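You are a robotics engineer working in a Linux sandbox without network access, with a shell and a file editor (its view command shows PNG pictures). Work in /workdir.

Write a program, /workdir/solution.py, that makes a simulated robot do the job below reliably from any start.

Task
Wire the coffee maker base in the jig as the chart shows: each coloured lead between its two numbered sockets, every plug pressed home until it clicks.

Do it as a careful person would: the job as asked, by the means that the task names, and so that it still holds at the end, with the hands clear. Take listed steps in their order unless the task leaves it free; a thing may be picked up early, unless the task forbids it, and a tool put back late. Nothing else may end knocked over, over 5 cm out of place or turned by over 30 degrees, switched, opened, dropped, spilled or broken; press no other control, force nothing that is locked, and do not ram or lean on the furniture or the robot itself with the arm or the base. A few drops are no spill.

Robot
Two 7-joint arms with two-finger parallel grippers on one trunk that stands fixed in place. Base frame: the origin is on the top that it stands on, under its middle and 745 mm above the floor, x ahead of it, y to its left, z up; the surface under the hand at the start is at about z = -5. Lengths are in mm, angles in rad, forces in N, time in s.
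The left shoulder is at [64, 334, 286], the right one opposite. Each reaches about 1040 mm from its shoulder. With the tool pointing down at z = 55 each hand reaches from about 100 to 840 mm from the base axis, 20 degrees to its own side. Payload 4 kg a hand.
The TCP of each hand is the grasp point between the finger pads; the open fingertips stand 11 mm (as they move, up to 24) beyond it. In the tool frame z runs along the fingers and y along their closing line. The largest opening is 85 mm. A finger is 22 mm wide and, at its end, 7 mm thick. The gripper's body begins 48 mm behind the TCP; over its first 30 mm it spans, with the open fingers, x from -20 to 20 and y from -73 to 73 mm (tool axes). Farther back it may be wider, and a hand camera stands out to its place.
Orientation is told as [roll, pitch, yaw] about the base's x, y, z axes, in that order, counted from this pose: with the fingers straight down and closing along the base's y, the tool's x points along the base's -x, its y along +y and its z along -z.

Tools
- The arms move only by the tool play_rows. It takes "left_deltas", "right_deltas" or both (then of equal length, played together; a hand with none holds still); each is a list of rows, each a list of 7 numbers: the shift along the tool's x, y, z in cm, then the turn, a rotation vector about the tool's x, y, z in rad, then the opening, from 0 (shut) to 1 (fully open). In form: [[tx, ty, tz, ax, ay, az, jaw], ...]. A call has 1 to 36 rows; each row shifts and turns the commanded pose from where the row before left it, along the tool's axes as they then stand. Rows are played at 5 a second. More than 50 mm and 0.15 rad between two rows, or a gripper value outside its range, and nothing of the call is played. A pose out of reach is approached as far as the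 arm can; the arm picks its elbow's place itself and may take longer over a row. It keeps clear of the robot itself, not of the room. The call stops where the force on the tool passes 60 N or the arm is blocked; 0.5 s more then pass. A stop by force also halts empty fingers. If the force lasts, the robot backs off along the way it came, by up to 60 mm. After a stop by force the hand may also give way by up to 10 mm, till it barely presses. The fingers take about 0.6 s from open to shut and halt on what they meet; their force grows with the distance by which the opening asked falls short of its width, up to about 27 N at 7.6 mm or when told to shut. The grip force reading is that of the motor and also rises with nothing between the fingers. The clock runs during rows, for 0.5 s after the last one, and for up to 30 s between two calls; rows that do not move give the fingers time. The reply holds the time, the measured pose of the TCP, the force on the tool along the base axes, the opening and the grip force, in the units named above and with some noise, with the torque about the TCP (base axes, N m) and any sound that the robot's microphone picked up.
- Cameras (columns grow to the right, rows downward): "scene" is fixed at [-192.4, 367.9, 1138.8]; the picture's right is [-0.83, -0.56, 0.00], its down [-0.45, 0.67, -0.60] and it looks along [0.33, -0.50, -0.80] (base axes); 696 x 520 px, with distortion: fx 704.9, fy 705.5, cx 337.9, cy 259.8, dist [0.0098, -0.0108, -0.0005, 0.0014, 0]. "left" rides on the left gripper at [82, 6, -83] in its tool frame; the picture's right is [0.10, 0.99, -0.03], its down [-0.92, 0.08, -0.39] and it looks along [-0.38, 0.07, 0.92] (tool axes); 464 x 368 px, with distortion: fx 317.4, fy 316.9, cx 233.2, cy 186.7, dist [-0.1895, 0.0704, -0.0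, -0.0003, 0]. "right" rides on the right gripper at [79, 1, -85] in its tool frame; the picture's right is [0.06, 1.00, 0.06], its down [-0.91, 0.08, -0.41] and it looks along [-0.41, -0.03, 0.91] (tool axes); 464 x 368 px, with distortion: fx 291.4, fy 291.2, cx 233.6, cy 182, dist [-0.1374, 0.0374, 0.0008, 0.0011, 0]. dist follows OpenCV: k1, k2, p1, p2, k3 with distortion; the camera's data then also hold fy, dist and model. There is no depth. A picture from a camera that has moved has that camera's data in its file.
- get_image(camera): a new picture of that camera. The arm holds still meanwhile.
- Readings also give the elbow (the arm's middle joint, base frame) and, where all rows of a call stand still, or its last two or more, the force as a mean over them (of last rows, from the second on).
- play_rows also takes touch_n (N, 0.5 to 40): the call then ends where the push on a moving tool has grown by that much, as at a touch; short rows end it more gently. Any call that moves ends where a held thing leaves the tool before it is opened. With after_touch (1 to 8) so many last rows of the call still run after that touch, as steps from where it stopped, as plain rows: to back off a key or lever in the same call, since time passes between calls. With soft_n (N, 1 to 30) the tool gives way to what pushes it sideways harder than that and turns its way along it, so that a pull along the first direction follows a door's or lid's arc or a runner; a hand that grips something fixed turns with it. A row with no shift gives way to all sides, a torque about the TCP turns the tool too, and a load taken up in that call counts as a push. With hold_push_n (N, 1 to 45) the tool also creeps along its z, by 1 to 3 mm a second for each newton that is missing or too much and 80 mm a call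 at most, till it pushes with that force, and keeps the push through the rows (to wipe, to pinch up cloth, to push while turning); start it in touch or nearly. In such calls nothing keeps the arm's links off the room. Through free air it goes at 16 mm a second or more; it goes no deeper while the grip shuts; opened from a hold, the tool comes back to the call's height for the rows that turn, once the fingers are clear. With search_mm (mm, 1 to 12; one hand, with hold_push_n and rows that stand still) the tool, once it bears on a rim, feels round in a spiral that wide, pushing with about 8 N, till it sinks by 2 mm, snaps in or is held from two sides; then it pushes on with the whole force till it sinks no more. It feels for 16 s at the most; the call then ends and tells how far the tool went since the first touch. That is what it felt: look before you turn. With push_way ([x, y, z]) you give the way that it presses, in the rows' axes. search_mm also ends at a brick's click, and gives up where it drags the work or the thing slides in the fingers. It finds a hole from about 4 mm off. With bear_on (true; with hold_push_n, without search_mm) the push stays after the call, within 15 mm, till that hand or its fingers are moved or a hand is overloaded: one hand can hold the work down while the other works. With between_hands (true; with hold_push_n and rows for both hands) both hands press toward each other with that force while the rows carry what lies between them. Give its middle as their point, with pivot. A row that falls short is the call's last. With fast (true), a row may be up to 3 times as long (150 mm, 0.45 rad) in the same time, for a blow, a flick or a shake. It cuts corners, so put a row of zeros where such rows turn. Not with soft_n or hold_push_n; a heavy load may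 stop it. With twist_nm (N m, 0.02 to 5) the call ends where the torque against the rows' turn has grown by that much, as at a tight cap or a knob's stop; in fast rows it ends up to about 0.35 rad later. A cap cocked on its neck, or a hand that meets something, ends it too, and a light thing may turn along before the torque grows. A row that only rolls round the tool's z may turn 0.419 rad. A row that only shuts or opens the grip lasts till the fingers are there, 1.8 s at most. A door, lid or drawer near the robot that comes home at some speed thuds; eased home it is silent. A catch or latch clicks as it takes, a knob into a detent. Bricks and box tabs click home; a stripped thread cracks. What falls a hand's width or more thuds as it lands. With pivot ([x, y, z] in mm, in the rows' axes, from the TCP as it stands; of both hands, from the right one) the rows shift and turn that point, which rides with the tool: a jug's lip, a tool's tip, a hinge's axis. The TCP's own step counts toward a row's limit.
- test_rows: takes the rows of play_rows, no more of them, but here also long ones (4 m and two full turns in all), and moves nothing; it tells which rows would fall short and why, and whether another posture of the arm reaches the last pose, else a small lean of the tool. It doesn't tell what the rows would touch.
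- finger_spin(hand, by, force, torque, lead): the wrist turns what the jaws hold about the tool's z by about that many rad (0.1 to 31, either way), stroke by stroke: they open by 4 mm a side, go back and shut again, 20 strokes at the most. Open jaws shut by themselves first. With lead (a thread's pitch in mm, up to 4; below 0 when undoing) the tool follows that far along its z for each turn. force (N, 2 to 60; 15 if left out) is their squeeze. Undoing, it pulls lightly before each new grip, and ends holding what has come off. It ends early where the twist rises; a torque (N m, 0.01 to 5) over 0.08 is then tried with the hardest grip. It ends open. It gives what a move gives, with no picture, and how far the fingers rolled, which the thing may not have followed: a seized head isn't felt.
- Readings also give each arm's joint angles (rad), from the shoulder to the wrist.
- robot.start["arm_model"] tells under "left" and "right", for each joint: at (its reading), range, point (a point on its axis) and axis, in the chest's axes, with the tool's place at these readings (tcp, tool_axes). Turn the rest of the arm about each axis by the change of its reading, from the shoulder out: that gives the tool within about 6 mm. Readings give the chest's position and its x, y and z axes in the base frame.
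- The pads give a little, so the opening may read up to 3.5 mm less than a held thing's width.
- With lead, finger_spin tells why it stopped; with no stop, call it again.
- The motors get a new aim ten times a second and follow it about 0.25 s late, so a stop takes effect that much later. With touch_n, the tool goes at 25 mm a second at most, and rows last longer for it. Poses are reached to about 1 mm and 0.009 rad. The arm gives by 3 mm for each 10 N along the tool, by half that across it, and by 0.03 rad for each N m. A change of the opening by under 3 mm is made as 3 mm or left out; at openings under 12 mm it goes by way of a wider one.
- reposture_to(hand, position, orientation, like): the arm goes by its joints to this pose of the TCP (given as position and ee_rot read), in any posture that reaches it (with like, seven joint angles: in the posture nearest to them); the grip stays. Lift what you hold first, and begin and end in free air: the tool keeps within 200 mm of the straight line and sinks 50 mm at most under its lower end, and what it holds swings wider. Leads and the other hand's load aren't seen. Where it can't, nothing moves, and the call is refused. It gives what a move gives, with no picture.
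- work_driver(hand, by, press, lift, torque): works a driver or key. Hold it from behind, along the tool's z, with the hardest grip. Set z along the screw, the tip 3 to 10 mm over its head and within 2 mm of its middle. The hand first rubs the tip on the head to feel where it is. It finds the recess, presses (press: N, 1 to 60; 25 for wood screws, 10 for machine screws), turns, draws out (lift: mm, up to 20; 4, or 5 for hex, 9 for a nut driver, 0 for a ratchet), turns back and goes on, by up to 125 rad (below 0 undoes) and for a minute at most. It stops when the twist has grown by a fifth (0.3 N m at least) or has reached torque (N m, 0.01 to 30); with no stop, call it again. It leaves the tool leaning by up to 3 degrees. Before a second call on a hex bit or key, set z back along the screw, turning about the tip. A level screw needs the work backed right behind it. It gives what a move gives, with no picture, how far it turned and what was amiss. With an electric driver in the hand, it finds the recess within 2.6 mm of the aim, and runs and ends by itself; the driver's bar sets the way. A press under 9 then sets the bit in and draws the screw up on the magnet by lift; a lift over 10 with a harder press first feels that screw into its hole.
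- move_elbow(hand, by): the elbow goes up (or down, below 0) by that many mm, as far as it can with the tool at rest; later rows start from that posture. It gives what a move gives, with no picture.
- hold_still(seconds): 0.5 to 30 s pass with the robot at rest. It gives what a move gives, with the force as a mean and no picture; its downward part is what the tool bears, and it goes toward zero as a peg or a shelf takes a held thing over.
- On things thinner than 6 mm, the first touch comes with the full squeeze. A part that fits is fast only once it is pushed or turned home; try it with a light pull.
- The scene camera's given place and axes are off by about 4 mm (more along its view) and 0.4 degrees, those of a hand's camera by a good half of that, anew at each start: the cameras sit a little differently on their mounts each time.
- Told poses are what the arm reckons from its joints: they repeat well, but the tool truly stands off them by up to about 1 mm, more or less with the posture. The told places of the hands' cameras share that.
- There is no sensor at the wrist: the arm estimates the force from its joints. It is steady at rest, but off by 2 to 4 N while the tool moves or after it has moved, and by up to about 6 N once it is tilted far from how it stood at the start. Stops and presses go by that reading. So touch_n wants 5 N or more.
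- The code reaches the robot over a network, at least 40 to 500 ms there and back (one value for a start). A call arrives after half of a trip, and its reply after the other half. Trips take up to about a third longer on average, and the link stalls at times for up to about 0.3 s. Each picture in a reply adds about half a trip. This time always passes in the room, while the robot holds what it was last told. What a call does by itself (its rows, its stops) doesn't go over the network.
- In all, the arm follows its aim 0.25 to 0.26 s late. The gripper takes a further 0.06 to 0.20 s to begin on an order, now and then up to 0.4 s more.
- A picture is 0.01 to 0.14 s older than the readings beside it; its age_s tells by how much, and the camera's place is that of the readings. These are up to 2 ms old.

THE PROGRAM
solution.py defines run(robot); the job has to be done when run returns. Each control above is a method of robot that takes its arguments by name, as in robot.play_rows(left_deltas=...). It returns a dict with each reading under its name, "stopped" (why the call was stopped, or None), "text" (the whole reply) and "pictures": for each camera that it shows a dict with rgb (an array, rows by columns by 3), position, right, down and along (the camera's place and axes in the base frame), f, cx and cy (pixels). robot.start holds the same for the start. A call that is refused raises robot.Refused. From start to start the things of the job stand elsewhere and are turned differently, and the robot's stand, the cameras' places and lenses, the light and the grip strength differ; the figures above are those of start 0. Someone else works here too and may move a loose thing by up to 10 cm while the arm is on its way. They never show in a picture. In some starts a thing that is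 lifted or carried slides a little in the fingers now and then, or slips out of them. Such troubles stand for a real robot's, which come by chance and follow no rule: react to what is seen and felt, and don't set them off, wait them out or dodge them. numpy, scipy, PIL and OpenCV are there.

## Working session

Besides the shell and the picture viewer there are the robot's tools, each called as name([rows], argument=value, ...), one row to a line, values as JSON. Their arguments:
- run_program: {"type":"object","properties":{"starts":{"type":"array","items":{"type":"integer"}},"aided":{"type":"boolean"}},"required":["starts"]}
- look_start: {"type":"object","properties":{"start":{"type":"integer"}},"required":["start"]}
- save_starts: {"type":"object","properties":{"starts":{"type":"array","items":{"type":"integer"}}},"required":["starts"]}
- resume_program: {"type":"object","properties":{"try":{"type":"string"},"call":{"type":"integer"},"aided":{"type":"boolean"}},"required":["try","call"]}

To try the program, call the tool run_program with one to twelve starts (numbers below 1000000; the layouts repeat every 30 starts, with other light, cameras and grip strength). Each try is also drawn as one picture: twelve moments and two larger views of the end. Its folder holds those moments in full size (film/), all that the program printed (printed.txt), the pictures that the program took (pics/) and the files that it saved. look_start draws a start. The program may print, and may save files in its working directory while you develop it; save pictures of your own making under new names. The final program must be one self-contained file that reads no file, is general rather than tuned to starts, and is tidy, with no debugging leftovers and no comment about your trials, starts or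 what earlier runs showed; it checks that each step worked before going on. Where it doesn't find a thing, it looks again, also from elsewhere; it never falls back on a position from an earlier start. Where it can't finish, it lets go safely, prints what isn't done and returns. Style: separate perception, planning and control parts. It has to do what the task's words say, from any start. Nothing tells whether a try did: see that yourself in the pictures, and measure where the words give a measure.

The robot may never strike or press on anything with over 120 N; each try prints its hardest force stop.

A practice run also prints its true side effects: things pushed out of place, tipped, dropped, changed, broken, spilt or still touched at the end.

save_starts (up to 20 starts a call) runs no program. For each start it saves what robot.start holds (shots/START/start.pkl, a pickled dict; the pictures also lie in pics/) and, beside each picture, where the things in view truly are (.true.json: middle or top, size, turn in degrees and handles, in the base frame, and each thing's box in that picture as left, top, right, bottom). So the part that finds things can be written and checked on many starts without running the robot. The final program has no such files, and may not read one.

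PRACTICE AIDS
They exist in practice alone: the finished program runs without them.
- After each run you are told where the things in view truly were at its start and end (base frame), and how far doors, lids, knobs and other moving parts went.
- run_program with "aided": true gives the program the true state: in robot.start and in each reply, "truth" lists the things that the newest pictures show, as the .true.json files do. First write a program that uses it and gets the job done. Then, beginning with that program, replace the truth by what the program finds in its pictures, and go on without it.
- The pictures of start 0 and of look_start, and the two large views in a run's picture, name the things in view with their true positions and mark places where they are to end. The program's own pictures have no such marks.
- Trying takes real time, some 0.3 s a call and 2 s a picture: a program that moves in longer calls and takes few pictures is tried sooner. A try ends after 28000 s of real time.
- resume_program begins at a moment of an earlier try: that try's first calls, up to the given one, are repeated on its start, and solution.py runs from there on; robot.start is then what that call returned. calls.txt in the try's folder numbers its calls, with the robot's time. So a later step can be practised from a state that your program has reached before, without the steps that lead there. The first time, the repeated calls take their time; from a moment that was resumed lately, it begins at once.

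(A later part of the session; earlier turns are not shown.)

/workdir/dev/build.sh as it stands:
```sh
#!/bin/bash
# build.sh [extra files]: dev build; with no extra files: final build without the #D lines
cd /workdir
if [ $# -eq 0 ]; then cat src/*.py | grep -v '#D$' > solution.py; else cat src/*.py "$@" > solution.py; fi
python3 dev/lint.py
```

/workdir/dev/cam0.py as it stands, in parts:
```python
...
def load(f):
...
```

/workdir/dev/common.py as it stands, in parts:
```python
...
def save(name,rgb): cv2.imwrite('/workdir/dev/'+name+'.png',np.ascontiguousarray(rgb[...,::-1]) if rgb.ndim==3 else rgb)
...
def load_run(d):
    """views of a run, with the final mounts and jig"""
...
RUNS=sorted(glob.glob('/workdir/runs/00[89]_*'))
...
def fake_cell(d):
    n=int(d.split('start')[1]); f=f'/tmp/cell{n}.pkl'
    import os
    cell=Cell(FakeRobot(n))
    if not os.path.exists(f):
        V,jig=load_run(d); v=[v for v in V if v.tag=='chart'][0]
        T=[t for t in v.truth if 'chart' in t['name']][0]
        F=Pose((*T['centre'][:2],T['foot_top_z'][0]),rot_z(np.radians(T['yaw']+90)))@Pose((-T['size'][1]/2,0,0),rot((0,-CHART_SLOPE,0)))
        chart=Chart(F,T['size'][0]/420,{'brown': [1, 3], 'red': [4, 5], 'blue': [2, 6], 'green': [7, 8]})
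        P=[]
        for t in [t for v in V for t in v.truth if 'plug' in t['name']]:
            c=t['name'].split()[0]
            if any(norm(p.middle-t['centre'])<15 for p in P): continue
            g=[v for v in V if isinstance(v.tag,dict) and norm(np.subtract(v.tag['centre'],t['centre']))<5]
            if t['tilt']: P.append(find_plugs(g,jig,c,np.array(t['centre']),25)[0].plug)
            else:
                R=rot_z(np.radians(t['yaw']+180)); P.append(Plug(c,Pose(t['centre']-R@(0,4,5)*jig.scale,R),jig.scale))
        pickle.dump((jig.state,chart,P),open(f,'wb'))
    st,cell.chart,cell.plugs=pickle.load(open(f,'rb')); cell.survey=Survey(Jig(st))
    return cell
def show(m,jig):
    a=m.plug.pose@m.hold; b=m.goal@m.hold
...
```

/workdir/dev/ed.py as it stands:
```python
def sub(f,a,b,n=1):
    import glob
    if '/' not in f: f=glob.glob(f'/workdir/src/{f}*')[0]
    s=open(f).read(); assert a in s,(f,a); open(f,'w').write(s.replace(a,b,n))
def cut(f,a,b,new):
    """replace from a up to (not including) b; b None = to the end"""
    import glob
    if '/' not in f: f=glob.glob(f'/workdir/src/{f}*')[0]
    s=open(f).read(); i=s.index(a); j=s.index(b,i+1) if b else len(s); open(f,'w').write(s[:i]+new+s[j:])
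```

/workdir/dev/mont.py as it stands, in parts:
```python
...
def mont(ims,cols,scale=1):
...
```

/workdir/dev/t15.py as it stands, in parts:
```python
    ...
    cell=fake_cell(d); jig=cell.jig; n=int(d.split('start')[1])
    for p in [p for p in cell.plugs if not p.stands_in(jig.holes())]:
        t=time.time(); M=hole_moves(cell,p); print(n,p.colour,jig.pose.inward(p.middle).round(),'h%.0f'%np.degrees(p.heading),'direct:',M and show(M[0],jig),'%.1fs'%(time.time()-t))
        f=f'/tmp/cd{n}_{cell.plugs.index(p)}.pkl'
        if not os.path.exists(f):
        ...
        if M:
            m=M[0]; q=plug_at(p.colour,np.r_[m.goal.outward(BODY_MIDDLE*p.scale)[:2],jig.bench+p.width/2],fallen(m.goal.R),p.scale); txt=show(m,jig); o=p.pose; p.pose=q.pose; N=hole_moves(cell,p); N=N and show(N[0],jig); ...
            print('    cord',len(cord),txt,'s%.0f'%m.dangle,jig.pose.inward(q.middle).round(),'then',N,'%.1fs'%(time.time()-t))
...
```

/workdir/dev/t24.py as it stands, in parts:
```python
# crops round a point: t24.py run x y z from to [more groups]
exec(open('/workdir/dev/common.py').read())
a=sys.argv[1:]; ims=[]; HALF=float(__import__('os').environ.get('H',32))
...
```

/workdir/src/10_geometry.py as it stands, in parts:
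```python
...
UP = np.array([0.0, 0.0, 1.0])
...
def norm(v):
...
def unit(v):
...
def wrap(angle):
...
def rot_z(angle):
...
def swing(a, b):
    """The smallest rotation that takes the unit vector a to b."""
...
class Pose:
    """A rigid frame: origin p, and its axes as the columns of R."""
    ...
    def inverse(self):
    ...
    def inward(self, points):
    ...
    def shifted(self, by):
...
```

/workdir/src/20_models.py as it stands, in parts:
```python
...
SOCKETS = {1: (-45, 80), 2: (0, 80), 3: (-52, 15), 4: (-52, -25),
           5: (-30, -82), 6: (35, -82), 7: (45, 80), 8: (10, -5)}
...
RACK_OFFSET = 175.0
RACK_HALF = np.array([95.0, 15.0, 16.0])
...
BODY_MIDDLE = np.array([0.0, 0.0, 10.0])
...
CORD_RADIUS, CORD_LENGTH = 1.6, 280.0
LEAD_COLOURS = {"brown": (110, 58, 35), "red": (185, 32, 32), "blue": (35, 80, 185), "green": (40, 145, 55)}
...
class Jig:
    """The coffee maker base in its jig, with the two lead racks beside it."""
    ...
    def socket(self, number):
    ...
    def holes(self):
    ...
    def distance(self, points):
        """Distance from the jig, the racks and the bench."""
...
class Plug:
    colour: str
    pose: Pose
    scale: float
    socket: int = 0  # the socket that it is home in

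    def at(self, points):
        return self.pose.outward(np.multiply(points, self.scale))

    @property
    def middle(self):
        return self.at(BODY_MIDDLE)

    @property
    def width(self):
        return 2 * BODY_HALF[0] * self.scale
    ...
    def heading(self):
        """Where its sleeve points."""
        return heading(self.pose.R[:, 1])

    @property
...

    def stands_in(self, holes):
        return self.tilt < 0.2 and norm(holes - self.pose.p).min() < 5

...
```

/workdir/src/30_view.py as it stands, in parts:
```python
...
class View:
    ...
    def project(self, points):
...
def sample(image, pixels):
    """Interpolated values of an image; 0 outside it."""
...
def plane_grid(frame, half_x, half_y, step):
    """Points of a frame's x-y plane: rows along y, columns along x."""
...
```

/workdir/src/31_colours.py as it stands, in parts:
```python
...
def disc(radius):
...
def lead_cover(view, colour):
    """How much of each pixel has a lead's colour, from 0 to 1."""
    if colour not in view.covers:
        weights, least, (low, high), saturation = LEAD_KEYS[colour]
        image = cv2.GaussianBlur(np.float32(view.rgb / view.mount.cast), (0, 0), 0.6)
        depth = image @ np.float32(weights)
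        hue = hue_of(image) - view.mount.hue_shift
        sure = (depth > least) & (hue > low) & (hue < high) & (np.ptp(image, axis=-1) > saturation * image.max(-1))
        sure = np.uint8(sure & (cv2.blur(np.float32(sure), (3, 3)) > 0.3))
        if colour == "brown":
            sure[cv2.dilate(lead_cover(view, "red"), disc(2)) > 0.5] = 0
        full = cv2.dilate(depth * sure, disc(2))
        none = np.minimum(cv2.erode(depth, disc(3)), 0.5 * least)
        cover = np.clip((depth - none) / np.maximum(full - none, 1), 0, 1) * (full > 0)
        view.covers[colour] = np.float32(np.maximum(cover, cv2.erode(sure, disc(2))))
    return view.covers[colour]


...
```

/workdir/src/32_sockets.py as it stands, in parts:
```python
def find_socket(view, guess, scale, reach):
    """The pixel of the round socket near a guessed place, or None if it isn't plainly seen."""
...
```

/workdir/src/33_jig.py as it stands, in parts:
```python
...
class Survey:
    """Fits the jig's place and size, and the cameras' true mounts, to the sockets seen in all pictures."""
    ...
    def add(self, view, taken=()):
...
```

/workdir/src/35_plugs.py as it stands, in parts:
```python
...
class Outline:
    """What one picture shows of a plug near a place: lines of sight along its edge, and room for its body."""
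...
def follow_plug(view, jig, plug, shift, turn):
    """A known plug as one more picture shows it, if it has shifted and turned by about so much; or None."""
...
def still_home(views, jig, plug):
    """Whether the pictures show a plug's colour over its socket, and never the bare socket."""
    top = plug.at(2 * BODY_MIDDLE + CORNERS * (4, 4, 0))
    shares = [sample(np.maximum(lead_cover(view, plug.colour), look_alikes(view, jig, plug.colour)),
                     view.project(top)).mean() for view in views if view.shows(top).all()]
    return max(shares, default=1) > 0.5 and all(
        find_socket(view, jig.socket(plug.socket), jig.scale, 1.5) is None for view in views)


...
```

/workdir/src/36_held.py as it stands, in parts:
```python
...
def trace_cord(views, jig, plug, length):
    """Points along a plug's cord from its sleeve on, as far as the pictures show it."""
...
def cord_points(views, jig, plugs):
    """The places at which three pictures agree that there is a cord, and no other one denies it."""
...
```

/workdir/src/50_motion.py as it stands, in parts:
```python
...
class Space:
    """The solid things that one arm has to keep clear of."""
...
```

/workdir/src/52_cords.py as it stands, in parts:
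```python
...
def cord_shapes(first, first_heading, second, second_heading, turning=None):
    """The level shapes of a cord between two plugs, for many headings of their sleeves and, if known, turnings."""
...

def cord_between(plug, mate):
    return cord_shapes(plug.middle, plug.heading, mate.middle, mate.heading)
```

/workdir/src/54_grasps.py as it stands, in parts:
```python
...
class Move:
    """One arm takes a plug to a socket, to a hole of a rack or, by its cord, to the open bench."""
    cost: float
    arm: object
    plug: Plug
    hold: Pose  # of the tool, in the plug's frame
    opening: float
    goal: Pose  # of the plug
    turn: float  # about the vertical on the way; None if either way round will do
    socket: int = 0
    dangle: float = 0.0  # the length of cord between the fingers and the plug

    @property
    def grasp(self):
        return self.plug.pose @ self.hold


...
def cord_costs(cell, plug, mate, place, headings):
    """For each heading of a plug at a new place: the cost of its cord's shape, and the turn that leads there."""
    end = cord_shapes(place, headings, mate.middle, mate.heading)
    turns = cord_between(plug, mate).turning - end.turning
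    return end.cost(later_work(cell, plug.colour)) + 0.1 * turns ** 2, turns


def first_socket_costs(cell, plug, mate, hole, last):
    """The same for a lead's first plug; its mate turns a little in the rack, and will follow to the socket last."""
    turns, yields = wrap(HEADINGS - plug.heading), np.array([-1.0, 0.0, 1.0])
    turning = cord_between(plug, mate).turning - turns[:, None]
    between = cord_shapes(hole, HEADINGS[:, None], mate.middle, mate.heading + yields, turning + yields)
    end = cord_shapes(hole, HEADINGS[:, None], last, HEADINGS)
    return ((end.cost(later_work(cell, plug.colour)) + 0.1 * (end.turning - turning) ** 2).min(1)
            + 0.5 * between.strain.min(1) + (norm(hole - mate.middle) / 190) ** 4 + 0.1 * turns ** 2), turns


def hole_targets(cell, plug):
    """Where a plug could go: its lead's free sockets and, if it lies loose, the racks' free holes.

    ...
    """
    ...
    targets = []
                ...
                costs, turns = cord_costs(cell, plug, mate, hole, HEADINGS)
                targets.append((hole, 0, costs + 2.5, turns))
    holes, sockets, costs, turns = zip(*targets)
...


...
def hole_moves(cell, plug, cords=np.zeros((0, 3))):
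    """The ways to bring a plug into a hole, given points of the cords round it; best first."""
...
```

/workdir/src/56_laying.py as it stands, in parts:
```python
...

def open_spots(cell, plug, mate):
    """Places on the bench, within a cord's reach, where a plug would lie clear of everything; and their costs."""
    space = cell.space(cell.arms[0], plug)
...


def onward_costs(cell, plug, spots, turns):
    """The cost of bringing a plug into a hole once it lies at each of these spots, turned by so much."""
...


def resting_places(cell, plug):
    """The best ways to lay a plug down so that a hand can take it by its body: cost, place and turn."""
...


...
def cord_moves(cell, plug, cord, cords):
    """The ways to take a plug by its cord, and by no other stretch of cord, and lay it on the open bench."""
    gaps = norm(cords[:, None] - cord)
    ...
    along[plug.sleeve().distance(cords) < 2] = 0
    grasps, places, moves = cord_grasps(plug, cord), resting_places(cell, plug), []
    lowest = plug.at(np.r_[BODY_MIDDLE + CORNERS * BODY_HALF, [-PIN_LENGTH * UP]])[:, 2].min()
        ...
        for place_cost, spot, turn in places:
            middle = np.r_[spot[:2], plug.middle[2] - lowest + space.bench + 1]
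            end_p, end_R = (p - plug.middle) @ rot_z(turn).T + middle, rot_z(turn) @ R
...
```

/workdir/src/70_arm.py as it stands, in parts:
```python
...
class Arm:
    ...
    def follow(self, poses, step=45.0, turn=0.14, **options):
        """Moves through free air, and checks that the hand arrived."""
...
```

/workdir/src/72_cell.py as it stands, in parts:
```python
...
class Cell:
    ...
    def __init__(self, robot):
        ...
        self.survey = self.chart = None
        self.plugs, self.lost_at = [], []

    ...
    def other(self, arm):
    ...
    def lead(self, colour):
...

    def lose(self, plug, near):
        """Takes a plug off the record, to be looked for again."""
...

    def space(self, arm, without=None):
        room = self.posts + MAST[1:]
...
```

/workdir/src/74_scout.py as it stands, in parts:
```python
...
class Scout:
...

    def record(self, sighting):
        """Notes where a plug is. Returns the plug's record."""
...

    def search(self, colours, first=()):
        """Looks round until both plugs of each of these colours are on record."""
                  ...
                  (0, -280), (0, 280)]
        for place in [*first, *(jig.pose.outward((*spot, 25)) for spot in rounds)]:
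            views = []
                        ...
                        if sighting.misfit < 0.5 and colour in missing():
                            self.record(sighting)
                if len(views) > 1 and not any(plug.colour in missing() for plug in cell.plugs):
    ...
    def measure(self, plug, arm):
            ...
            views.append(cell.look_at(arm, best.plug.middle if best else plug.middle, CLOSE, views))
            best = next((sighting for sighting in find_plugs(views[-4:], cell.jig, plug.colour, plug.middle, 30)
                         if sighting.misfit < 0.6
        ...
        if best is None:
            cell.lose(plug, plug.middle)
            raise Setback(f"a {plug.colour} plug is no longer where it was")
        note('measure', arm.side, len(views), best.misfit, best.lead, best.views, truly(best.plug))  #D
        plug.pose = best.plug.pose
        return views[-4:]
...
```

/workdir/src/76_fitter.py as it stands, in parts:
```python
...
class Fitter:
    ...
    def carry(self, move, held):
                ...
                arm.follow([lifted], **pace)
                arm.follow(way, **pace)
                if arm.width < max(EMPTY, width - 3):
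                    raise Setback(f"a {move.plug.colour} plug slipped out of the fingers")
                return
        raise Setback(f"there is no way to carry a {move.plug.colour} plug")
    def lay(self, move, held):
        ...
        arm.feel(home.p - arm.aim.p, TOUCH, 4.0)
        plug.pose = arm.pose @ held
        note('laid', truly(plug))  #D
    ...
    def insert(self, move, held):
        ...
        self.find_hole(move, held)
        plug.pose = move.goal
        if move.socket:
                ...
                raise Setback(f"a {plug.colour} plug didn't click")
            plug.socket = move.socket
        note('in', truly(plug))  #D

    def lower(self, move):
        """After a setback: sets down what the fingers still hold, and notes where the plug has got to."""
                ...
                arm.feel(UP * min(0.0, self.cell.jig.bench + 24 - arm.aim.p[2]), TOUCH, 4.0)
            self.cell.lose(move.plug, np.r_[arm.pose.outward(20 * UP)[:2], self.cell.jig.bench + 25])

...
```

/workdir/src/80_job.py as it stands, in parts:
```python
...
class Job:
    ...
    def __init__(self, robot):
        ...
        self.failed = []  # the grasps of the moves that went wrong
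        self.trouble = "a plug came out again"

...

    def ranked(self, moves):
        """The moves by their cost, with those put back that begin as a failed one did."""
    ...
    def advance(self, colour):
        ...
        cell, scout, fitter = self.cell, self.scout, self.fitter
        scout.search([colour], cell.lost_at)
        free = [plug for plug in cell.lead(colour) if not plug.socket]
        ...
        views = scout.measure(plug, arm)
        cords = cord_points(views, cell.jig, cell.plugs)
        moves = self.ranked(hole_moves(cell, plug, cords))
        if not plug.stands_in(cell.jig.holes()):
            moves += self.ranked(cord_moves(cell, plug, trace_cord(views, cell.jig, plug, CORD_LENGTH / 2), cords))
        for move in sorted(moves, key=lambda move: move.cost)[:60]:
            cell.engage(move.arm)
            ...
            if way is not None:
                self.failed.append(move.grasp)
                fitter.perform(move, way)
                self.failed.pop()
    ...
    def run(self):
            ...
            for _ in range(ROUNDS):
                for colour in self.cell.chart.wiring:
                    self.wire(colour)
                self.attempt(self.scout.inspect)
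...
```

View /workdir/dev/m1.png

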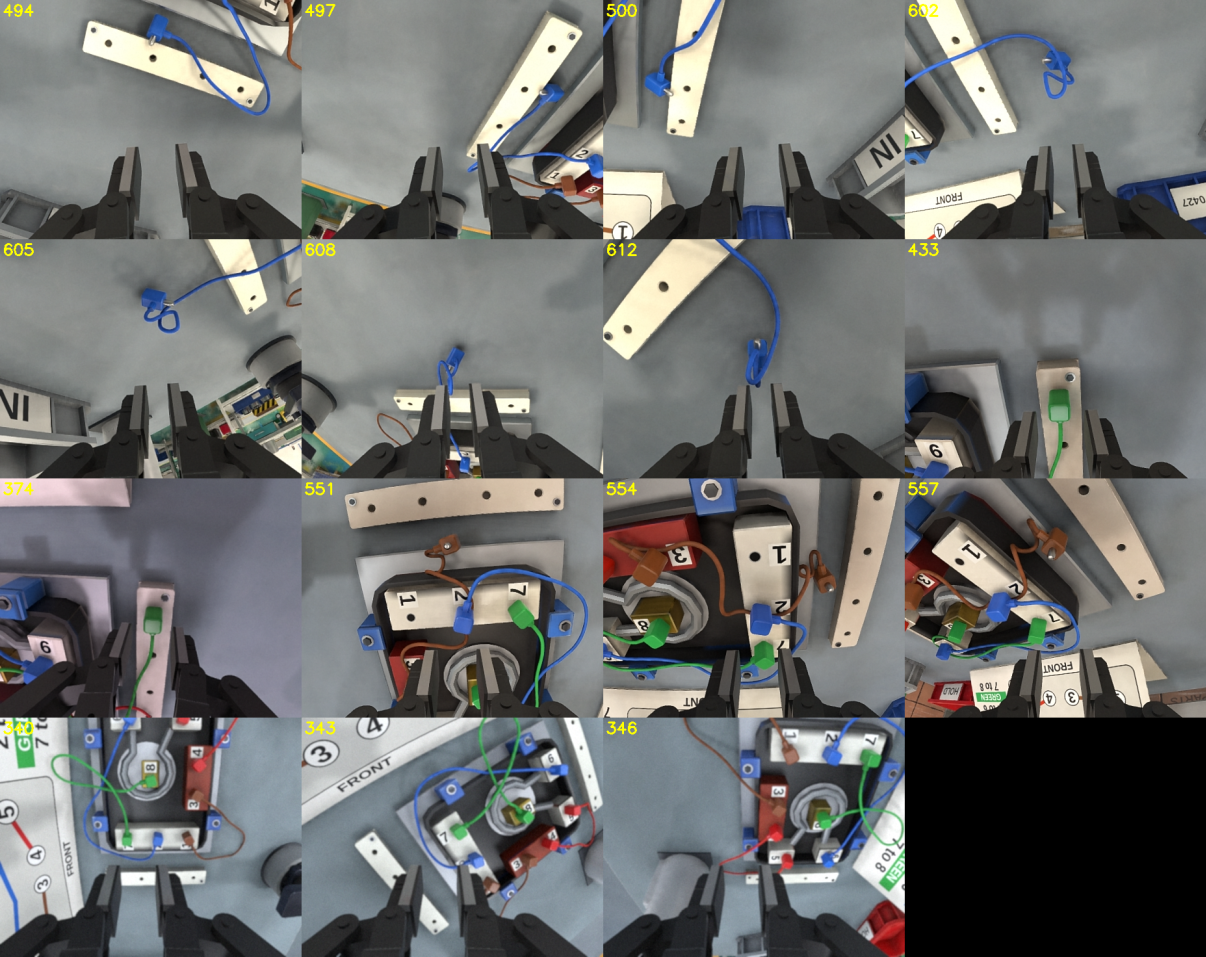

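```bash
cd /workdir && cat >> dev/common.py <<'E'
def run_views(name):
    d='/workdir/runs/'+name; V,jig=load_run(d)
    return dict(zip([int(f[-8:-4]) for f in sorted(glob.glob(d+'/v*.pkl'))],V)),jig
def true_upright(v,jig,colour,near):
    t=min([t for t in v.truth if t['name']==colour+' plug'],key=lambda t:norm(np.subtract(t['centre'],near)))
    R=rot_z(np.radians(t['yaw']+180)); return Plug(colour,Pose(t['centre']-R@(0,4,5)*jig.scale,R),jig.scale)
E
cat > dev/t25.py <<'E'
exec(open('/workdir/dev/common.py').read())
ims=[]
for name,n in (('016_start12',433),('016_start0',374),('016_start6',330)):
    V,jig=run_views(name); v=V[n]; p=true_upright(v,jig,'green',v.tool.p); o=Outline(v,jig,'green',p.middle)
    px=v.project(plane_grid(o.frame,27,27,.2)); s=follow_plug(v,jig,p,2.,.1); print(s.misfit,len(o.rays),sample(v.rgb,v.project(p.at([(0,0,20),(0,7,15)]))),v.mount.cast)
    ims+=[sample(v.rgb,px),np.repeat(np.uint8(255*sample(lead_cover(v,'green'),px))[...,None],3,2)]
save('m1',mont(ims,6,.75))
E
python3 dev/t25.py
```

```text
0.5948648039624935 131 [[137 175 142]
 [135 178 141]] [1.04 1.   0.96]
0.6047279167628091 141 [[126 148 126]
 [129 155 130]] [1.05 0.94 1.02]
0.9665251587283391 123 [[207 253 222]
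 [211 254 225]] [0.94 1.02 1.03]
```

View /workdir/dev/m1.png

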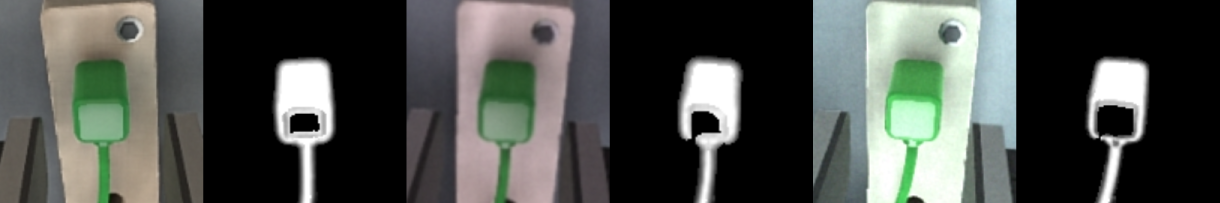

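```bash
cd /workdir && cat > /tmp/e.py <<'E'
exec(open('/workdir/dev/ed.py').read())
cut('31','        sure = (depth > least)','        if colour == "brown"','''        tinted = (depth > least) & (hue > low) & (hue < high)
        sure = tinted & (np.ptp(image, axis=-1) > saturation * image.max(-1))
        sure = np.uint8(sure & (cv2.blur(np.float32(sure), (3, 3)) > 0.3))
        glare = np.uint8(tinted & (sure == 0)) & cv2.morphologyEx(sure, cv2.MORPH_CLOSE, disc(14))
        sure |= cv2.dilate(cv2.erode(glare, disc(2)), disc(4)) & glare
''')
sub('35','''and never the bare socket''','''and not the bare socket''')
sub('35','''    return max(shares, default=1) > 0.5 and all(
        find_socket(view, jig.socket(plug.socket), jig.scale, 1.5) is None for view in views)''','''    bare = [find_socket(view, jig.socket(plug.socket), jig.scale, 1.5) is not None for view in views]
    return max(shares, default=1) > 0.5 and sum(bare) < 2''')
E
python3 /tmp/e.py; python3 dev/t25.py; cat > dev/t26.py <<'E'
exec(open('/workdir/dev/common.py').read())
for d in sorted(glob.glob('/workdir/runs/016_*')):
    V,jig=run_views(d.split('/')[-1]); K=sorted(V); K=[k for k in K if k<=346] if d.endswith('t5') else K
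    W=[V[k] for k in K[-3:]]
    print(d[-7:],[sum(find_socket(v,jig.socket(n),jig.scale,1.5) is not None for v in W) for n in SOCKETS],[sum(find_socket(V[k],jig.socket(n),jig.scale,1.5) is not None for k in K[2:5]) for n in SOCKETS])
E
OMP_NUM_THREADS=1 python3 dev/t26.py
```

```text
0.10532131673042097 164 [[137 175 142]
 [135 178 141]] [1.04 1.   0.96]
0.11012795694956434 168 [[126 148 126]
 [129 155 130]] [1.05 0.94 1.02]
0.10147602349979079 165 [[207 253 222]
 [211 254 225]] [0.94 1.02 1.03]
_start0 [0, 0, 0, 0, 0, 0, 0, 0] [3, 3, 3, 3, 2, 3, 2, 3]
start11 [0, 0, 0, 0, 0, 0, 0, 0] [2, 2, 3, 3, 3, 2, 1, 3]
start12 [3, 0, 0, 0, 0, 0, 0, 0] [2, 3, 3, 3, 3, 3, 2, 3]
start17 [0, 0, 0, 0, 0, 2, 0, 0] [3, 3, 3, 3, 1, 3, 2, 3]
_start2 [0, 0, 0, 0, 0, 0, 0, 0] [3, 3, 3, 3, 2, 1, 1, 3]
start22 [0, 0, 0, 0, 0, 0, 0, 0] [2, 2, 3, 3, 3, 2, 2, 3]
start25 [0, 0, 0, 0, 0, 0, 0, 0] [3, 3, 3, 3, 2, 2, 2, 3]
_start5 [0, 0, 0, 1, 0, 0, 0, 0] [2, 3, 3, 3, 2, 2, 1, 3]
_start6 [0, 0, 0, 0, 0, 0, 0, 0] [3, 2, 3, 3, 2, 3, 1, 3]
_start9 [0, 0, 0, 0, 0, 0, 0, 0] [3, 3, 3, 3, 2, 3, 1, 3]
```

```bash
cd /workdir && cat > /tmp/e.py <<'E'
exec(open('/workdir/dev/ed.py').read())
sub('20','''    socket: int = 0  # the socket that it is home in
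''','''    socket: int = 0  # the socket that it is home in
    winding: float = 0.0  # grows as it turns; its mate's, less this, is how far the untwisted cord turns on its way
    racked: int = 0  # how often it has been stood up in a rack
''')
sub('20','''        """Where its sleeve points."""
        return heading(self.pose.R[:, 1])
''','''        """Where its sleeve points, once it is stood up by the shortest way."""
        return heading(swing(self.pose.R[:, 2], UP) @ self.pose.R[:, 1])
''')
sub('20','''    def stands_in(''','''    def move_to(self, pose):
        before, self.pose = self.heading, pose
        self.winding += wrap(self.heading - before)

    def stands_in(''')
cut('52','def cord_between',None,'''def cord_between(plug, mate):
    return cord_shapes(plug.middle, plug.heading, mate.middle, mate.heading, np.array(mate.winding - plug.winding))


def first_winding(jig, plug, mate):
    """A plug's winding while its lead lies as it was laid out: in one loop that points away from the jig."""
    outward = jig.pose.R[:, 1] * np.sign(jig.pose.inward((plug.middle + mate.middle) / 2)[1])
    return wrap(plug.heading - heading(outward)) + np.pi / 2 * np.sign(np.cross(outward, plug.middle - mate.middle)[2])


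''')
sub('54','turns = cord_between(plug, mate).turning - end.turning','turns = mate.winding - plug.winding - end.turning')
sub('54','turning = cord_between(plug, mate).turning - turns[:, None]','turning = mate.winding - plug.winding - turns[:, None]')
sub('54','costs + 2.5, turns','costs + 2.5 + 5 * plug.racked, turns')
cut('56','def open_spots','def onward_costs','''def open_spots(cell, plug, mate, cord):
    """Places on the bench or a rack, within a cord's reach, where a plug would lie clear; and their costs.

    Pushing a plug toward its own cord costs extra, since that buckles the cord into loops.
    """
    jig, space = cell.jig, cell.space(cell.arms[0], plug)
    flat = jig.pose.shifted(plug.width / 2 * UP)
    bench = plane_grid(flat, 175, 300, 25).reshape(-1, 3)
    gaps = Space(space.reach, -np.inf, [], space.work + space.room).distance(bench)
    racks = flat.outward([(x * jig.scale, side * (RACK_OFFSET - 2), RACK_HALF[2] * jig.scale)
                          for side in (-1, 1) for x in range(-75, 76, 15)])
    others = np.array([other.middle for other in cell.plugs if other is not plug])
    spots, gaps = np.r_[bench, racks], np.r_[gaps, np.minimum(norm(racks[:, None] - others).min(1) - 10, 30)]
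    pushes = np.maximum(0, (spots - plug.middle) @ unit((cord.mean(0) - plug.middle) * (1, 1, 0)))
    costs = 3 * np.exp(-gaps / 20) + norm(spots - plug.middle) / 100 + (pushes / 55) ** 2
    for colour in LEAD_COLOURS.keys() - {plug.colour}:
        if len(cell.lead(colour)) == 2:
            costs += 5 * np.exp(-(cord_between(*cell.lead(colour)).distance(spots) / 35) ** 2)
    chosen = np.flatnonzero((gaps > 24) & (norm(spots - mate.middle) < 0.75 * CORD_LENGTH))
    chosen = chosen[np.argsort(costs[chosen])[:50]]
    return spots[chosen], costs[chosen]


''')
sub('56','def resting_places(cell, plug):','def resting_places(cell, plug, cord):')
sub('56','open_spots(cell, plug, mate)\n','open_spots(cell, plug, mate, cord)\n')
sub('56','resting_places(cell, plug), []','resting_places(cell, plug, cord), []')
sub('56','middle = np.r_[spot[:2], plug.middle[2] - lowest + space.bench + 1]','middle = spot + (plug.middle[2] - lowest - plug.width / 2 + 1) * UP')
sub('56','and lay it on the open bench.','and lay it down in the open.')
sub('54','by its cord, to the open bench','by its cord, to an open place')
sub('72','self.plugs, self.lost_at = [], []','self.plugs, self.lost = [], []')
cut('72','    def lose(','    def space','''    def lose(self, plug):
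        """Takes a plug off the record, to be looked for again."""
        self.plugs.remove(plug)
        self.lost.append(plug)
        plug.socket = 0

''')
cut('74','    def record(','    def search','''    def record(self, seen):
        """Puts a plug on record, unless it is there already."""
        cell = self.cell
        if all(norm(plug.middle - seen.middle) > 12 for plug in cell.lead(seen.colour)):
            plug = min((plug for plug in cell.lost if plug.colour == seen.colour),
                       key=lambda plug: norm(plug.middle - seen.middle), default=seen)
            plug.move_to(seen.pose)
            cell.plugs.append(plug)
            if plug in cell.lost:
                cell.lost.remove(plug)
            else:
                for plug, mate in itertools.permutations(cell.lead(seen.colour), 2):
                    plug.winding = first_winding(cell.jig, plug, mate)

''')
sub('74','def search(self, colours, first=()):','def search(self, colours):')
sub('74','''        for place in [*first, *(jig.pose.outward((*spot, 25)) for spot in rounds)]:''','''        last_seen = [jig.pose.inward(plug.middle)[:2] for plug in cell.lost if plug.colour in colours]
        for place in jig.pose.outward([(*spot, 25) for spot in last_seen + rounds]):''')
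sub('74','self.record(sighting)','self.record(sighting.plug)')
sub('74','cell.lose(plug, plug.middle)','cell.lose(plug)',2)
sub('74','plug.pose = best.plug.pose','plug.move_to(best.plug.pose)')
sub('74','plug.middle, 30)','plug.middle, 40)')
sub('80','scout.search([colour], cell.lost_at)','scout.search([colour])')
sub('76','''                arm.follow(way, **pace)
''','''                arm.follow(way, **pace)
                for pose in way:
                    move.plug.move_to(pose @ held)
''')
sub('76','plug.pose = arm.pose @ held','plug.move_to(arm.pose @ held)')
sub('76','plug.pose = move.goal','plug.move_to(move.goal)')
sub('76','''            self.cell.lose(move.plug, np.r_[arm.pose.outward(20 * UP)[:2], self.cell.jig.bench + 25])''','''            move.plug.move_to(arm.pose @ move.hold.inverse())
            self.cell.lose(move.plug)''')
sub('/workdir/dev/common.py','''cell.survey=Survey(Jig(st))
''','''cell.survey=Survey(Jig(st))
    for p in cell.plugs: p.winding=first_winding(cell.jig,p,cell.mate(p))
''')
sub('/workdir/dev/t15.py','jig.bench+p.width/2]','jig.bench+p.width/2+16*jig.scale*(abs(abs(jig.pose.inward(m.goal.outward(BODY_MIDDLE*p.scale))[1])-173)<.5)]')
sub('/workdir/dev/t15.py',"o=p.pose; p.pose=q.pose;","o=p.pose,p.winding; p.winding+=m.turn; p.pose=m.goal; p.move_to(q.pose);")
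sub('/workdir/dev/t15.py',"; p.pose=o","; p.pose,p.winding=o")
E
python3 /tmp/e.py; dev/build.sh; cat > dev/plan.sh <<'E'
cd /workdir; export OMP_NUM_THREADS=1; (timeout 550 python3 dev/t15.py 0 > /tmp/a0.txt 2>&1 & timeout 550 python3 dev/t15.py 1 > /tmp/a1.txt 2>&1; wait); cat /tmp/a0.txt /tmp/a1.txt | cut -c1-170
E
bash dev/plan.sh
```

```text
2 red [ -25. -141.   17.] h8 direct: 6.7 l x-25>5 h-75 y t24/10 turn-83 3.9s
    cord 33 22.2 r x-25>0 h-83 y t20/20 turn-90 s84 [ -31. -173.   24.] then 9.6 r x-31>0 h-30 y t40/50 turn59 4.9s
30 brown [-88. 156.  26.] h122 direct: 2.6 l x-88>3 h150 x t4/0 turn28 6.4s
    cord 33 18.0 l x-88>0 h-118 x t0/0 turn120 s12 [-78. 173.  24.] then 9.3 l x-78>0 h-90 x t60/30 turn63 5.9s
30 brown [-14. 147.  16.] h140 direct: [] 1.9s
    cord 33 15.5 l x-14>0 h88 x t0/0 turn-45 s21 [-31. 173.  24.] then 8.3 r x-31>0 h45 y t40/50 turn-43 6.0s
36 red [  -9. -145.   11.] h-103 direct: [] 2.2s
    cord 33 19.4 r x-9>0 h162 y t14/14 turn-75 s28 [ 125. -225.    7.] then 8.3 r x125>0 h-75 y t50/40 turn126 4.4s
38 red [ -80. -145.    8.] h25 direct: [] 1.9s
    cord 33 22.6 l x-80>0 h-23 y t29/29 turn-45 s36 [-150. -175.    7.] then 10.2 r x-150>0 h-120 y t40/50 turn-97 3.1s
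40 red [ -18. -145.    8.] h-33 direct: [] 2.1s
    cord 33 21.7 r x-18>0 h-121 x t0/0 turn-75 s20 [ 125. -150.    7.] then 10.6 r x125>0 h-105 y t40/50 turn16 4.7s
42 brown [-17. 142.   9.] h119 direct: [] 2.0s
    cord 33 16.7 r x-17>0 h80 x t0/0 turn-15 s20 [-15. 173.  23.] then 8.6 r x-15>0 h45 y t50/40 turn-35 6.0s
48 blue [ 71. 156.  26.] h42 direct: 4.2 l x71>0 h30 x t2/0 turn-12 4.9s
    cord 33 15.4 l x71>0 h72 x t0/0 turn30 s5 [ 79. 173.  24.] then 8.8 r x79>0 h105 x t50/40 turn-8 5.8s
35 green [  74. -140.    9.] h-51 direct: [] 2.3s
    cord 33 23.0 r x74>0 h-113 x t0/0 turn-45 s28 [ 125. -200.    7.] then 11.2 l x125>0 h30 y t40/50 turn142 4.1s
37 green [  62. -148.    8.] h42 direct: [] 1.9s
    cord 33 30.0 r x62>0 h-21 y t0/0 turn-60 s92 [  72. -173.   22.] then 14.7 r x72>8 h30 y t40/50 turn51 3.9s
39 red [ -50. -116.   18.] h-116 direct: [] 2.1s
    cord 33 24.4 l x-50>0 h-178 x t14/14 turn-60 s12 [-125.  -25.    7.] then 10.8 r x-125>0 h-120 y t40/50 turn58 3.9s
41 blue [ 32. 145.  19.] h-118 direct: 7.2 l x32>0 h135 y t5/30 turn-107 4.4s
    cord 33 19.0 r x32>0 h106 y t0/0 turn-135 s44 [ 31. 173.  24.] then 8.2 r x31>0 h90 y t40/50 turn-7 6.1s
41 green [  22. -156.   27.] h-40 direct: 4.2 r x22>8 h-45 x t3/0 turn-5 5.3s
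    cord 33 16.5 r x22>0 h-130 x t0/0 turn-90 s12 [  31. -173.   24.] then 8.7 r x31>0 h-105 x t50/40 turn54 5.3s
47 blue [ 75. 143.   9.] h154 direct: [] 1.7s
    cord 33 15.7 r x75>0 h48 x t0/0 turn-90 s20 [ 74. 173.  23.] then 8.0 r x74>0 h45 y t50/40 turn-3 6.9s
49 red [ -25. -150.    9.] h103 direct: [] 2.2s
    cord 33 21.4 r x-25>0 h-168 x t14/14 turn105 s44 [ 125. -225.    7.] then 9.3 r x125>0 h-90 y t40/50 turn78 4.9s
```

```bash
cd /workdir && cat > /tmp/e.py <<'E'
exec(open('/workdir/dev/ed.py').read())
sub('/workdir/dev/t15.py','''    for p in [p for p in cell.plugs if not p.stands_in(jig.holes())]:''','''    L=[p for p in cell.plugs if p.tilt>1]
    if not L: continue
    f=f'/tmp/wired{n}.pkl'
    if not os.path.exists(f):
        for c in cell.chart.wiring:
            if c!=L[0].colour:
                for _ in range(2):
                    m=min([m for p in cell.lead(c) if not p.socket for m in hole_moves(cell,p)],key=lambda m:m.cost); m.plug.pose=m.goal; m.plug.socket=m.socket; m.plug.winding+=m.turn or 0
        pickle.dump(cell.plugs,open(f,'wb'))
    cell.plugs=pickle.load(open(f,'rb'))
    for p in [p for p in cell.plugs if p.tilt>1]:''')
sub('/workdir/dev/t15.py',"'direct:',","'el%.0f top%.0f s%.2f'%(np.degrees(np.arcsin(p.pose.R[2,1])),np.degrees(heading(p.pose.R[:,2])),p.scale),p.middle.round(),'direct:',")
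E
python3 /tmp/e.py; bash dev/plan.sh
```

```text
30 brown [-14. 147.  16.] h140 el6 top43 s1.04 [259. -58.  11.] direct: [] 2.0s
    cord 33 14.2 l x-14>0 h88 x t0/0 turn-45 s21 [-16. 173.  24.] then 7.5 r x-16>0 h60 y t40/50 turn-28 7.2s
36 red [  -9. -145.   11.] h-103 el22 top144 s1.02 [ 270. -355.    5.] direct: [] 2.0s
    cord 33 16.5 r x-9>0 h-33 y t14/14 turn90 s28 [  76. -173.   23.] then 7.1 r x76>0 h-75 y t50/40 turn-39 4.7s
38 red [ -80. -145.    8.] h25 el3 top-68 s0.97 [ 177. -408.    3.] direct: [] 1.7s
    cord 33 22.5 l x-80>0 h-23 y t29/29 turn-45 s36 [-150. -175.    7.] then 10.1 r x-150>0 h-120 y t40/50 turn-97 3.2s
40 red [ -18. -145.    8.] h-33 el13 top-136 s0.94 [ 318. -286.    6.] direct: [] 1.8s
    cord 33 19.9 r x-18>0 h-151 x t0/0 turn-105 s20 [  56. -173.   22.] then 9.2 r x56>0 h-120 y t50/40 turn31 4.6s
42 brown [-17. 142.   9.] h119 el24 top5 s1.02 [222.  13.   1.] direct: [] 2.1s
    cord 33 14.5 r x-17>0 h80 x t0/0 turn-15 s20 [ -0. 173.  23.] then 7.4 r x-0>0 h75 y t50/40 turn-5 6.9s
35 green [  74. -140.    9.] h-51 el16 top-157 s0.97 [ 343. -306.    7.] direct: [] 1.9s
    cord 33 23.4 r x74>0 h-113 x t0/0 turn-45 s28 [ 125. -200.    7.] then 11.9 l x125>0 h-15 y t40/50 turn97 4.4s
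37 green [  62. -148.    8.] h42 el3 top-51 s0.95 [ 395. -319.    1.] direct: [] 1.8s
    cord 33 25.4 r x62>0 h-96 y t0/0 turn-135 s92 [  72. -173.   22.] then 10.2 l x72>0 h45 y t40/50 turn141 3.9s
39 red [ -50. -116.   18.] h-116 el2 top152 s0.95 [ 208. -301.   11.] direct: [] 1.8s
    cord 33 20.3 l x-50>0 h122 x t0/0 turn-120 s12 [  29. -173.   22.] then 9.6 r x29>0 h-165 y t50/40 turn73 4.2s
47 blue [ 75. 143.   9.] h154 el16 top48 s0.99 [372.  11.   5.] direct: [] 1.6s
    cord 33 15.6 r x75>0 h48 x t0/0 turn-90 s20 [ 74. 173.  23.] then 8.0 r x74>0 h45 y t50/40 turn-3 7.4s
49 red [ -25. -150.    9.] h103 el16 top-3 s1.03 [ 277. -322.    2.] direct: [] 2.1s
    cord 33 18.6 r x-25>0 h162 x t14/14 turn75 s44 [ 100. -250.    7.] then 7.8 r x100>0 h-75 y t50/40 turn123 5.0s
```

```bash
cd /workdir && cat > dev/t27.py <<'E'
exec(open('/workdir/dev/common.py').read())
ims=[]
for d in RUNS:
    cell=fake_cell(d); jig=cell.jig; n=int(d.split('start')[1])
    for p in [p for p in cell.plugs if p.tilt>1]:
        cord=pickle.load(open(f'/tmp/cd{n}_{cell.plugs.index(p)}.pkl','rb')); q=Plug(p.colour,p.pose,p.scale,0,p.winding); W=[]
        for t in unit(np.diff(cord,axis=0)): q.move_to(Pose(q.pose.p,swing(q.pose.R[:,1],t)@q.pose.R)); W.append((q.winding,q.tilt))
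        print(n,round(np.degrees(p.winding)),round(np.degrees(cell.mate(p).winding)),np.degrees(W)[::4].T.round().astype(int).tolist())
        V,_=load_run(d); c=jig.pose.outward((jig.pose.inward(p.middle)[0],np.sign(jig.pose.inward(p.middle)[1])*215,10))
        v=min(V,key=lambda v:norm(v.project(c)-(232,150))+300*(1-unit(v.pose.p-c)[2]))
        im=np.ascontiguousarray(sample(v.rgb,v.project(plane_grid(Pose(c,jig.pose.R),90,110,.75)))[::-1]); cv2.putText(im,str(n),(4,20),0,.7,(255,255,0),2); ims.append(im)
save('m1',mont(ims,5,1))
E
OMP_NUM_THREADS=1 python3 dev/t27.py
```

```text
30 -38 124 [[-39, -36, -63, -94, -99, -104, -105, -100], [93, 91, 92, 87, 84, 82, 80, 80]]
35 129 -91 [[134, 138, 114, 100, 96, 92, 84, 84], [94, 91, 92, 92, 90, 89, 89, 89]]
36 72 -90 [[82, 95, 93, 94, 99, 100, 101, 91], [83, 70, 66, 67, 68, 68, 68, 66]]
37 215 -90 [[206, 155, 99, 89, 91, 108, 118, 99], [86, 79, 62, 62, 62, 62, 61, 60]]
38 26 90 [[22, -20, -65, -89, -115, -159, -170, -169], [89, 96, 110, 112, 113, 109, 107, 105]]
39 -112 96 [[-109, -85, -96, -109, -118, -143, -143, -135], [91, 88, 88, 87, 85, 80, 78, 77]]
40 145 -90 [[155, 165, 152, 91, 35, 6, -19, 1], [94, 95, 114, 130, 130, 132, 125, 128]]
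42 -64 90 [[-63, -59, -84, -104, -110, -111, -118, -123], [91, 85, 84, 81, 82, 78, 76, 73]]
47 -33 90 [[-23, -12, -28, -54, -71, -91, -84, -98], [91, 93, 106, 116, 120, 122, 122, 123]]
49 -72 -90 [[-72, -1, 57, 99, 126, 141, 148, 150], [91, 67, 39, 34, 35, 34, 34, 33]]
```

View /workdir/dev/m1.png

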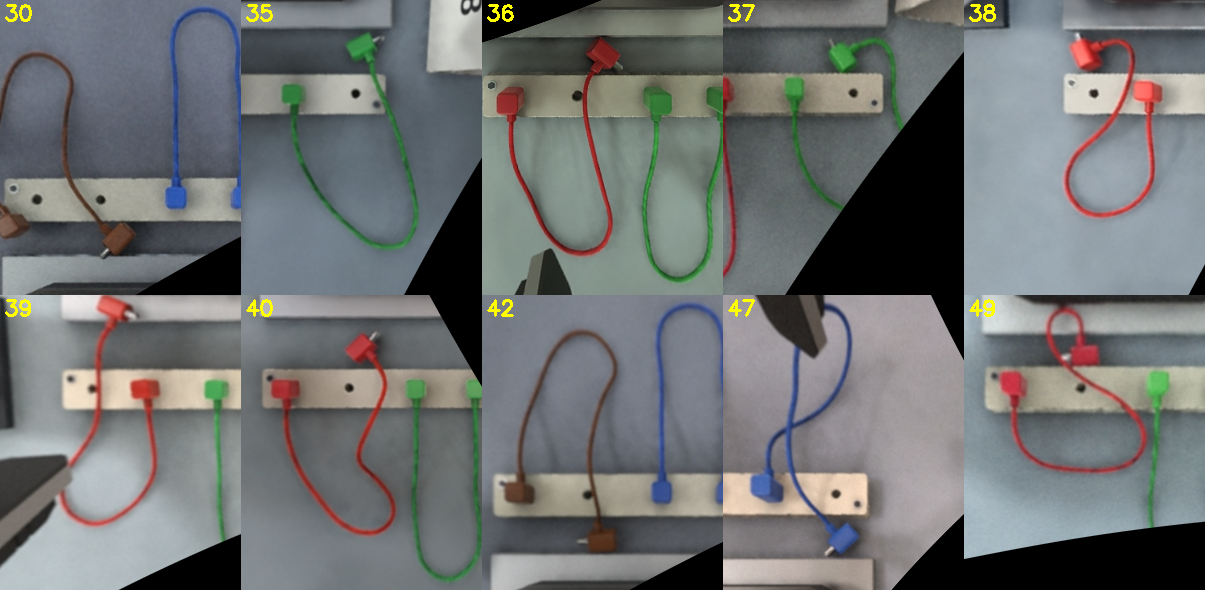

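```bash
cd /workdir && cat > /tmp/e.py <<'E'
exec(open('/workdir/dev/ed.py').read())
cut('52','def first_winding',None,'''def first_winding(jig, plug, mate, cord=np.zeros((1, 3))):
    """A plug's winding while its lead lies as it was laid out: in one loop that points away from the jig.

    Points along the cord, if given, tell which way round the plug has turned from there.
    """
    outward = jig.pose.R[:, 1] * np.sign(jig.pose.inward((plug.middle + mate.middle) / 2)[1])
    slider = Plug(plug.colour, plug.pose, plug.scale)
    for way in unit(np.diff(cord[:16], axis=0)):
        slider.move_to(Pose(R=swing(slider.pose.R[:, 1], way) @ slider.pose.R))
    return (wrap(slider.heading - heading(outward)) - slider.winding
            + np.pi / 2 * np.sign(np.cross(outward, plug.middle - mate.middle)[2]))


''')
sub('76','''            plug.socket = move.socket
''','''            plug.socket = move.socket
        else:
            plug.racked += 1
''')
sub('80','''            moves += self.ranked(cord_moves(cell, plug, trace_cord(views, cell.jig, plug, CORD_LENGTH / 2), cords))
''','''            cord = trace_cord(views, cell.jig, plug, CORD_LENGTH / 2)
            if colour not in self.begun:
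                plug.winding = first_winding(cell.jig, plug, cell.mate(plug), cord)
            moves = cord_moves(cell, plug, cord, cords)
''')
sub('80','''        cords = cord_points(views, cell.jig, cell.plugs)
        moves = self.ranked(hole_moves(cell, plug, cords))
''','''        cords, moves = cord_points(views, cell.jig, cell.plugs), []
''')
sub('80','for move in sorted(moves, key=lambda move: move.cost)[:60]:','for move in self.ranked(moves + hole_moves(cell, plug, cords))[:60]:')
sub('80','''                self.failed.append(move.grasp)
''','''                self.begun.add(colour)
                self.failed.append(move.grasp)
''')
sub('80','''        self.trouble =''','''        self.begun = set()  # the colours of the leads that have been handled
        self.trouble =''')
sub('80','''    def ranked(''','''    def order(self):
        """The leads as the chart lists them, but those last with a fallen plug: they need the most room."""
        return sorted(self.cell.chart.wiring, key=lambda colour: any(plug.tilt > 1 for plug in self.cell.lead(colour)))

    def ranked(''')
sub('80','''                for colour in self.cell.chart.wiring:
''','''                for colour in self.order():
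''')
E
python3 /tmp/e.py; dev/build.sh; dev/build.sh dev/hooks.py; cat > /tmp/t.py <<'E'
exec(open('/workdir/dev/common.py').read())
for d in RUNS:
    cell=fake_cell(d); jig=cell.jig; n=int(d.split('start')[1])
    for p in [p for p in cell.plugs if p.tilt>1]:
        print(n,round(np.degrees(p.winding)),round(np.degrees(first_winding(jig,p,cell.mate(p),pickle.load(open(f'/tmp/cd{n}_{cell.plugs.index(p)}.pkl','rb'))))),end='; ')
E
python3 /tmp/t.py
```

```text
30 -38 -38; 35 129 129; 36 72 72; 37 215 215; 38 26 26; 39 -112 -112; 40 145 145; 42 -64 -64; 47 -33 -33; 49 -72 -72; 
```

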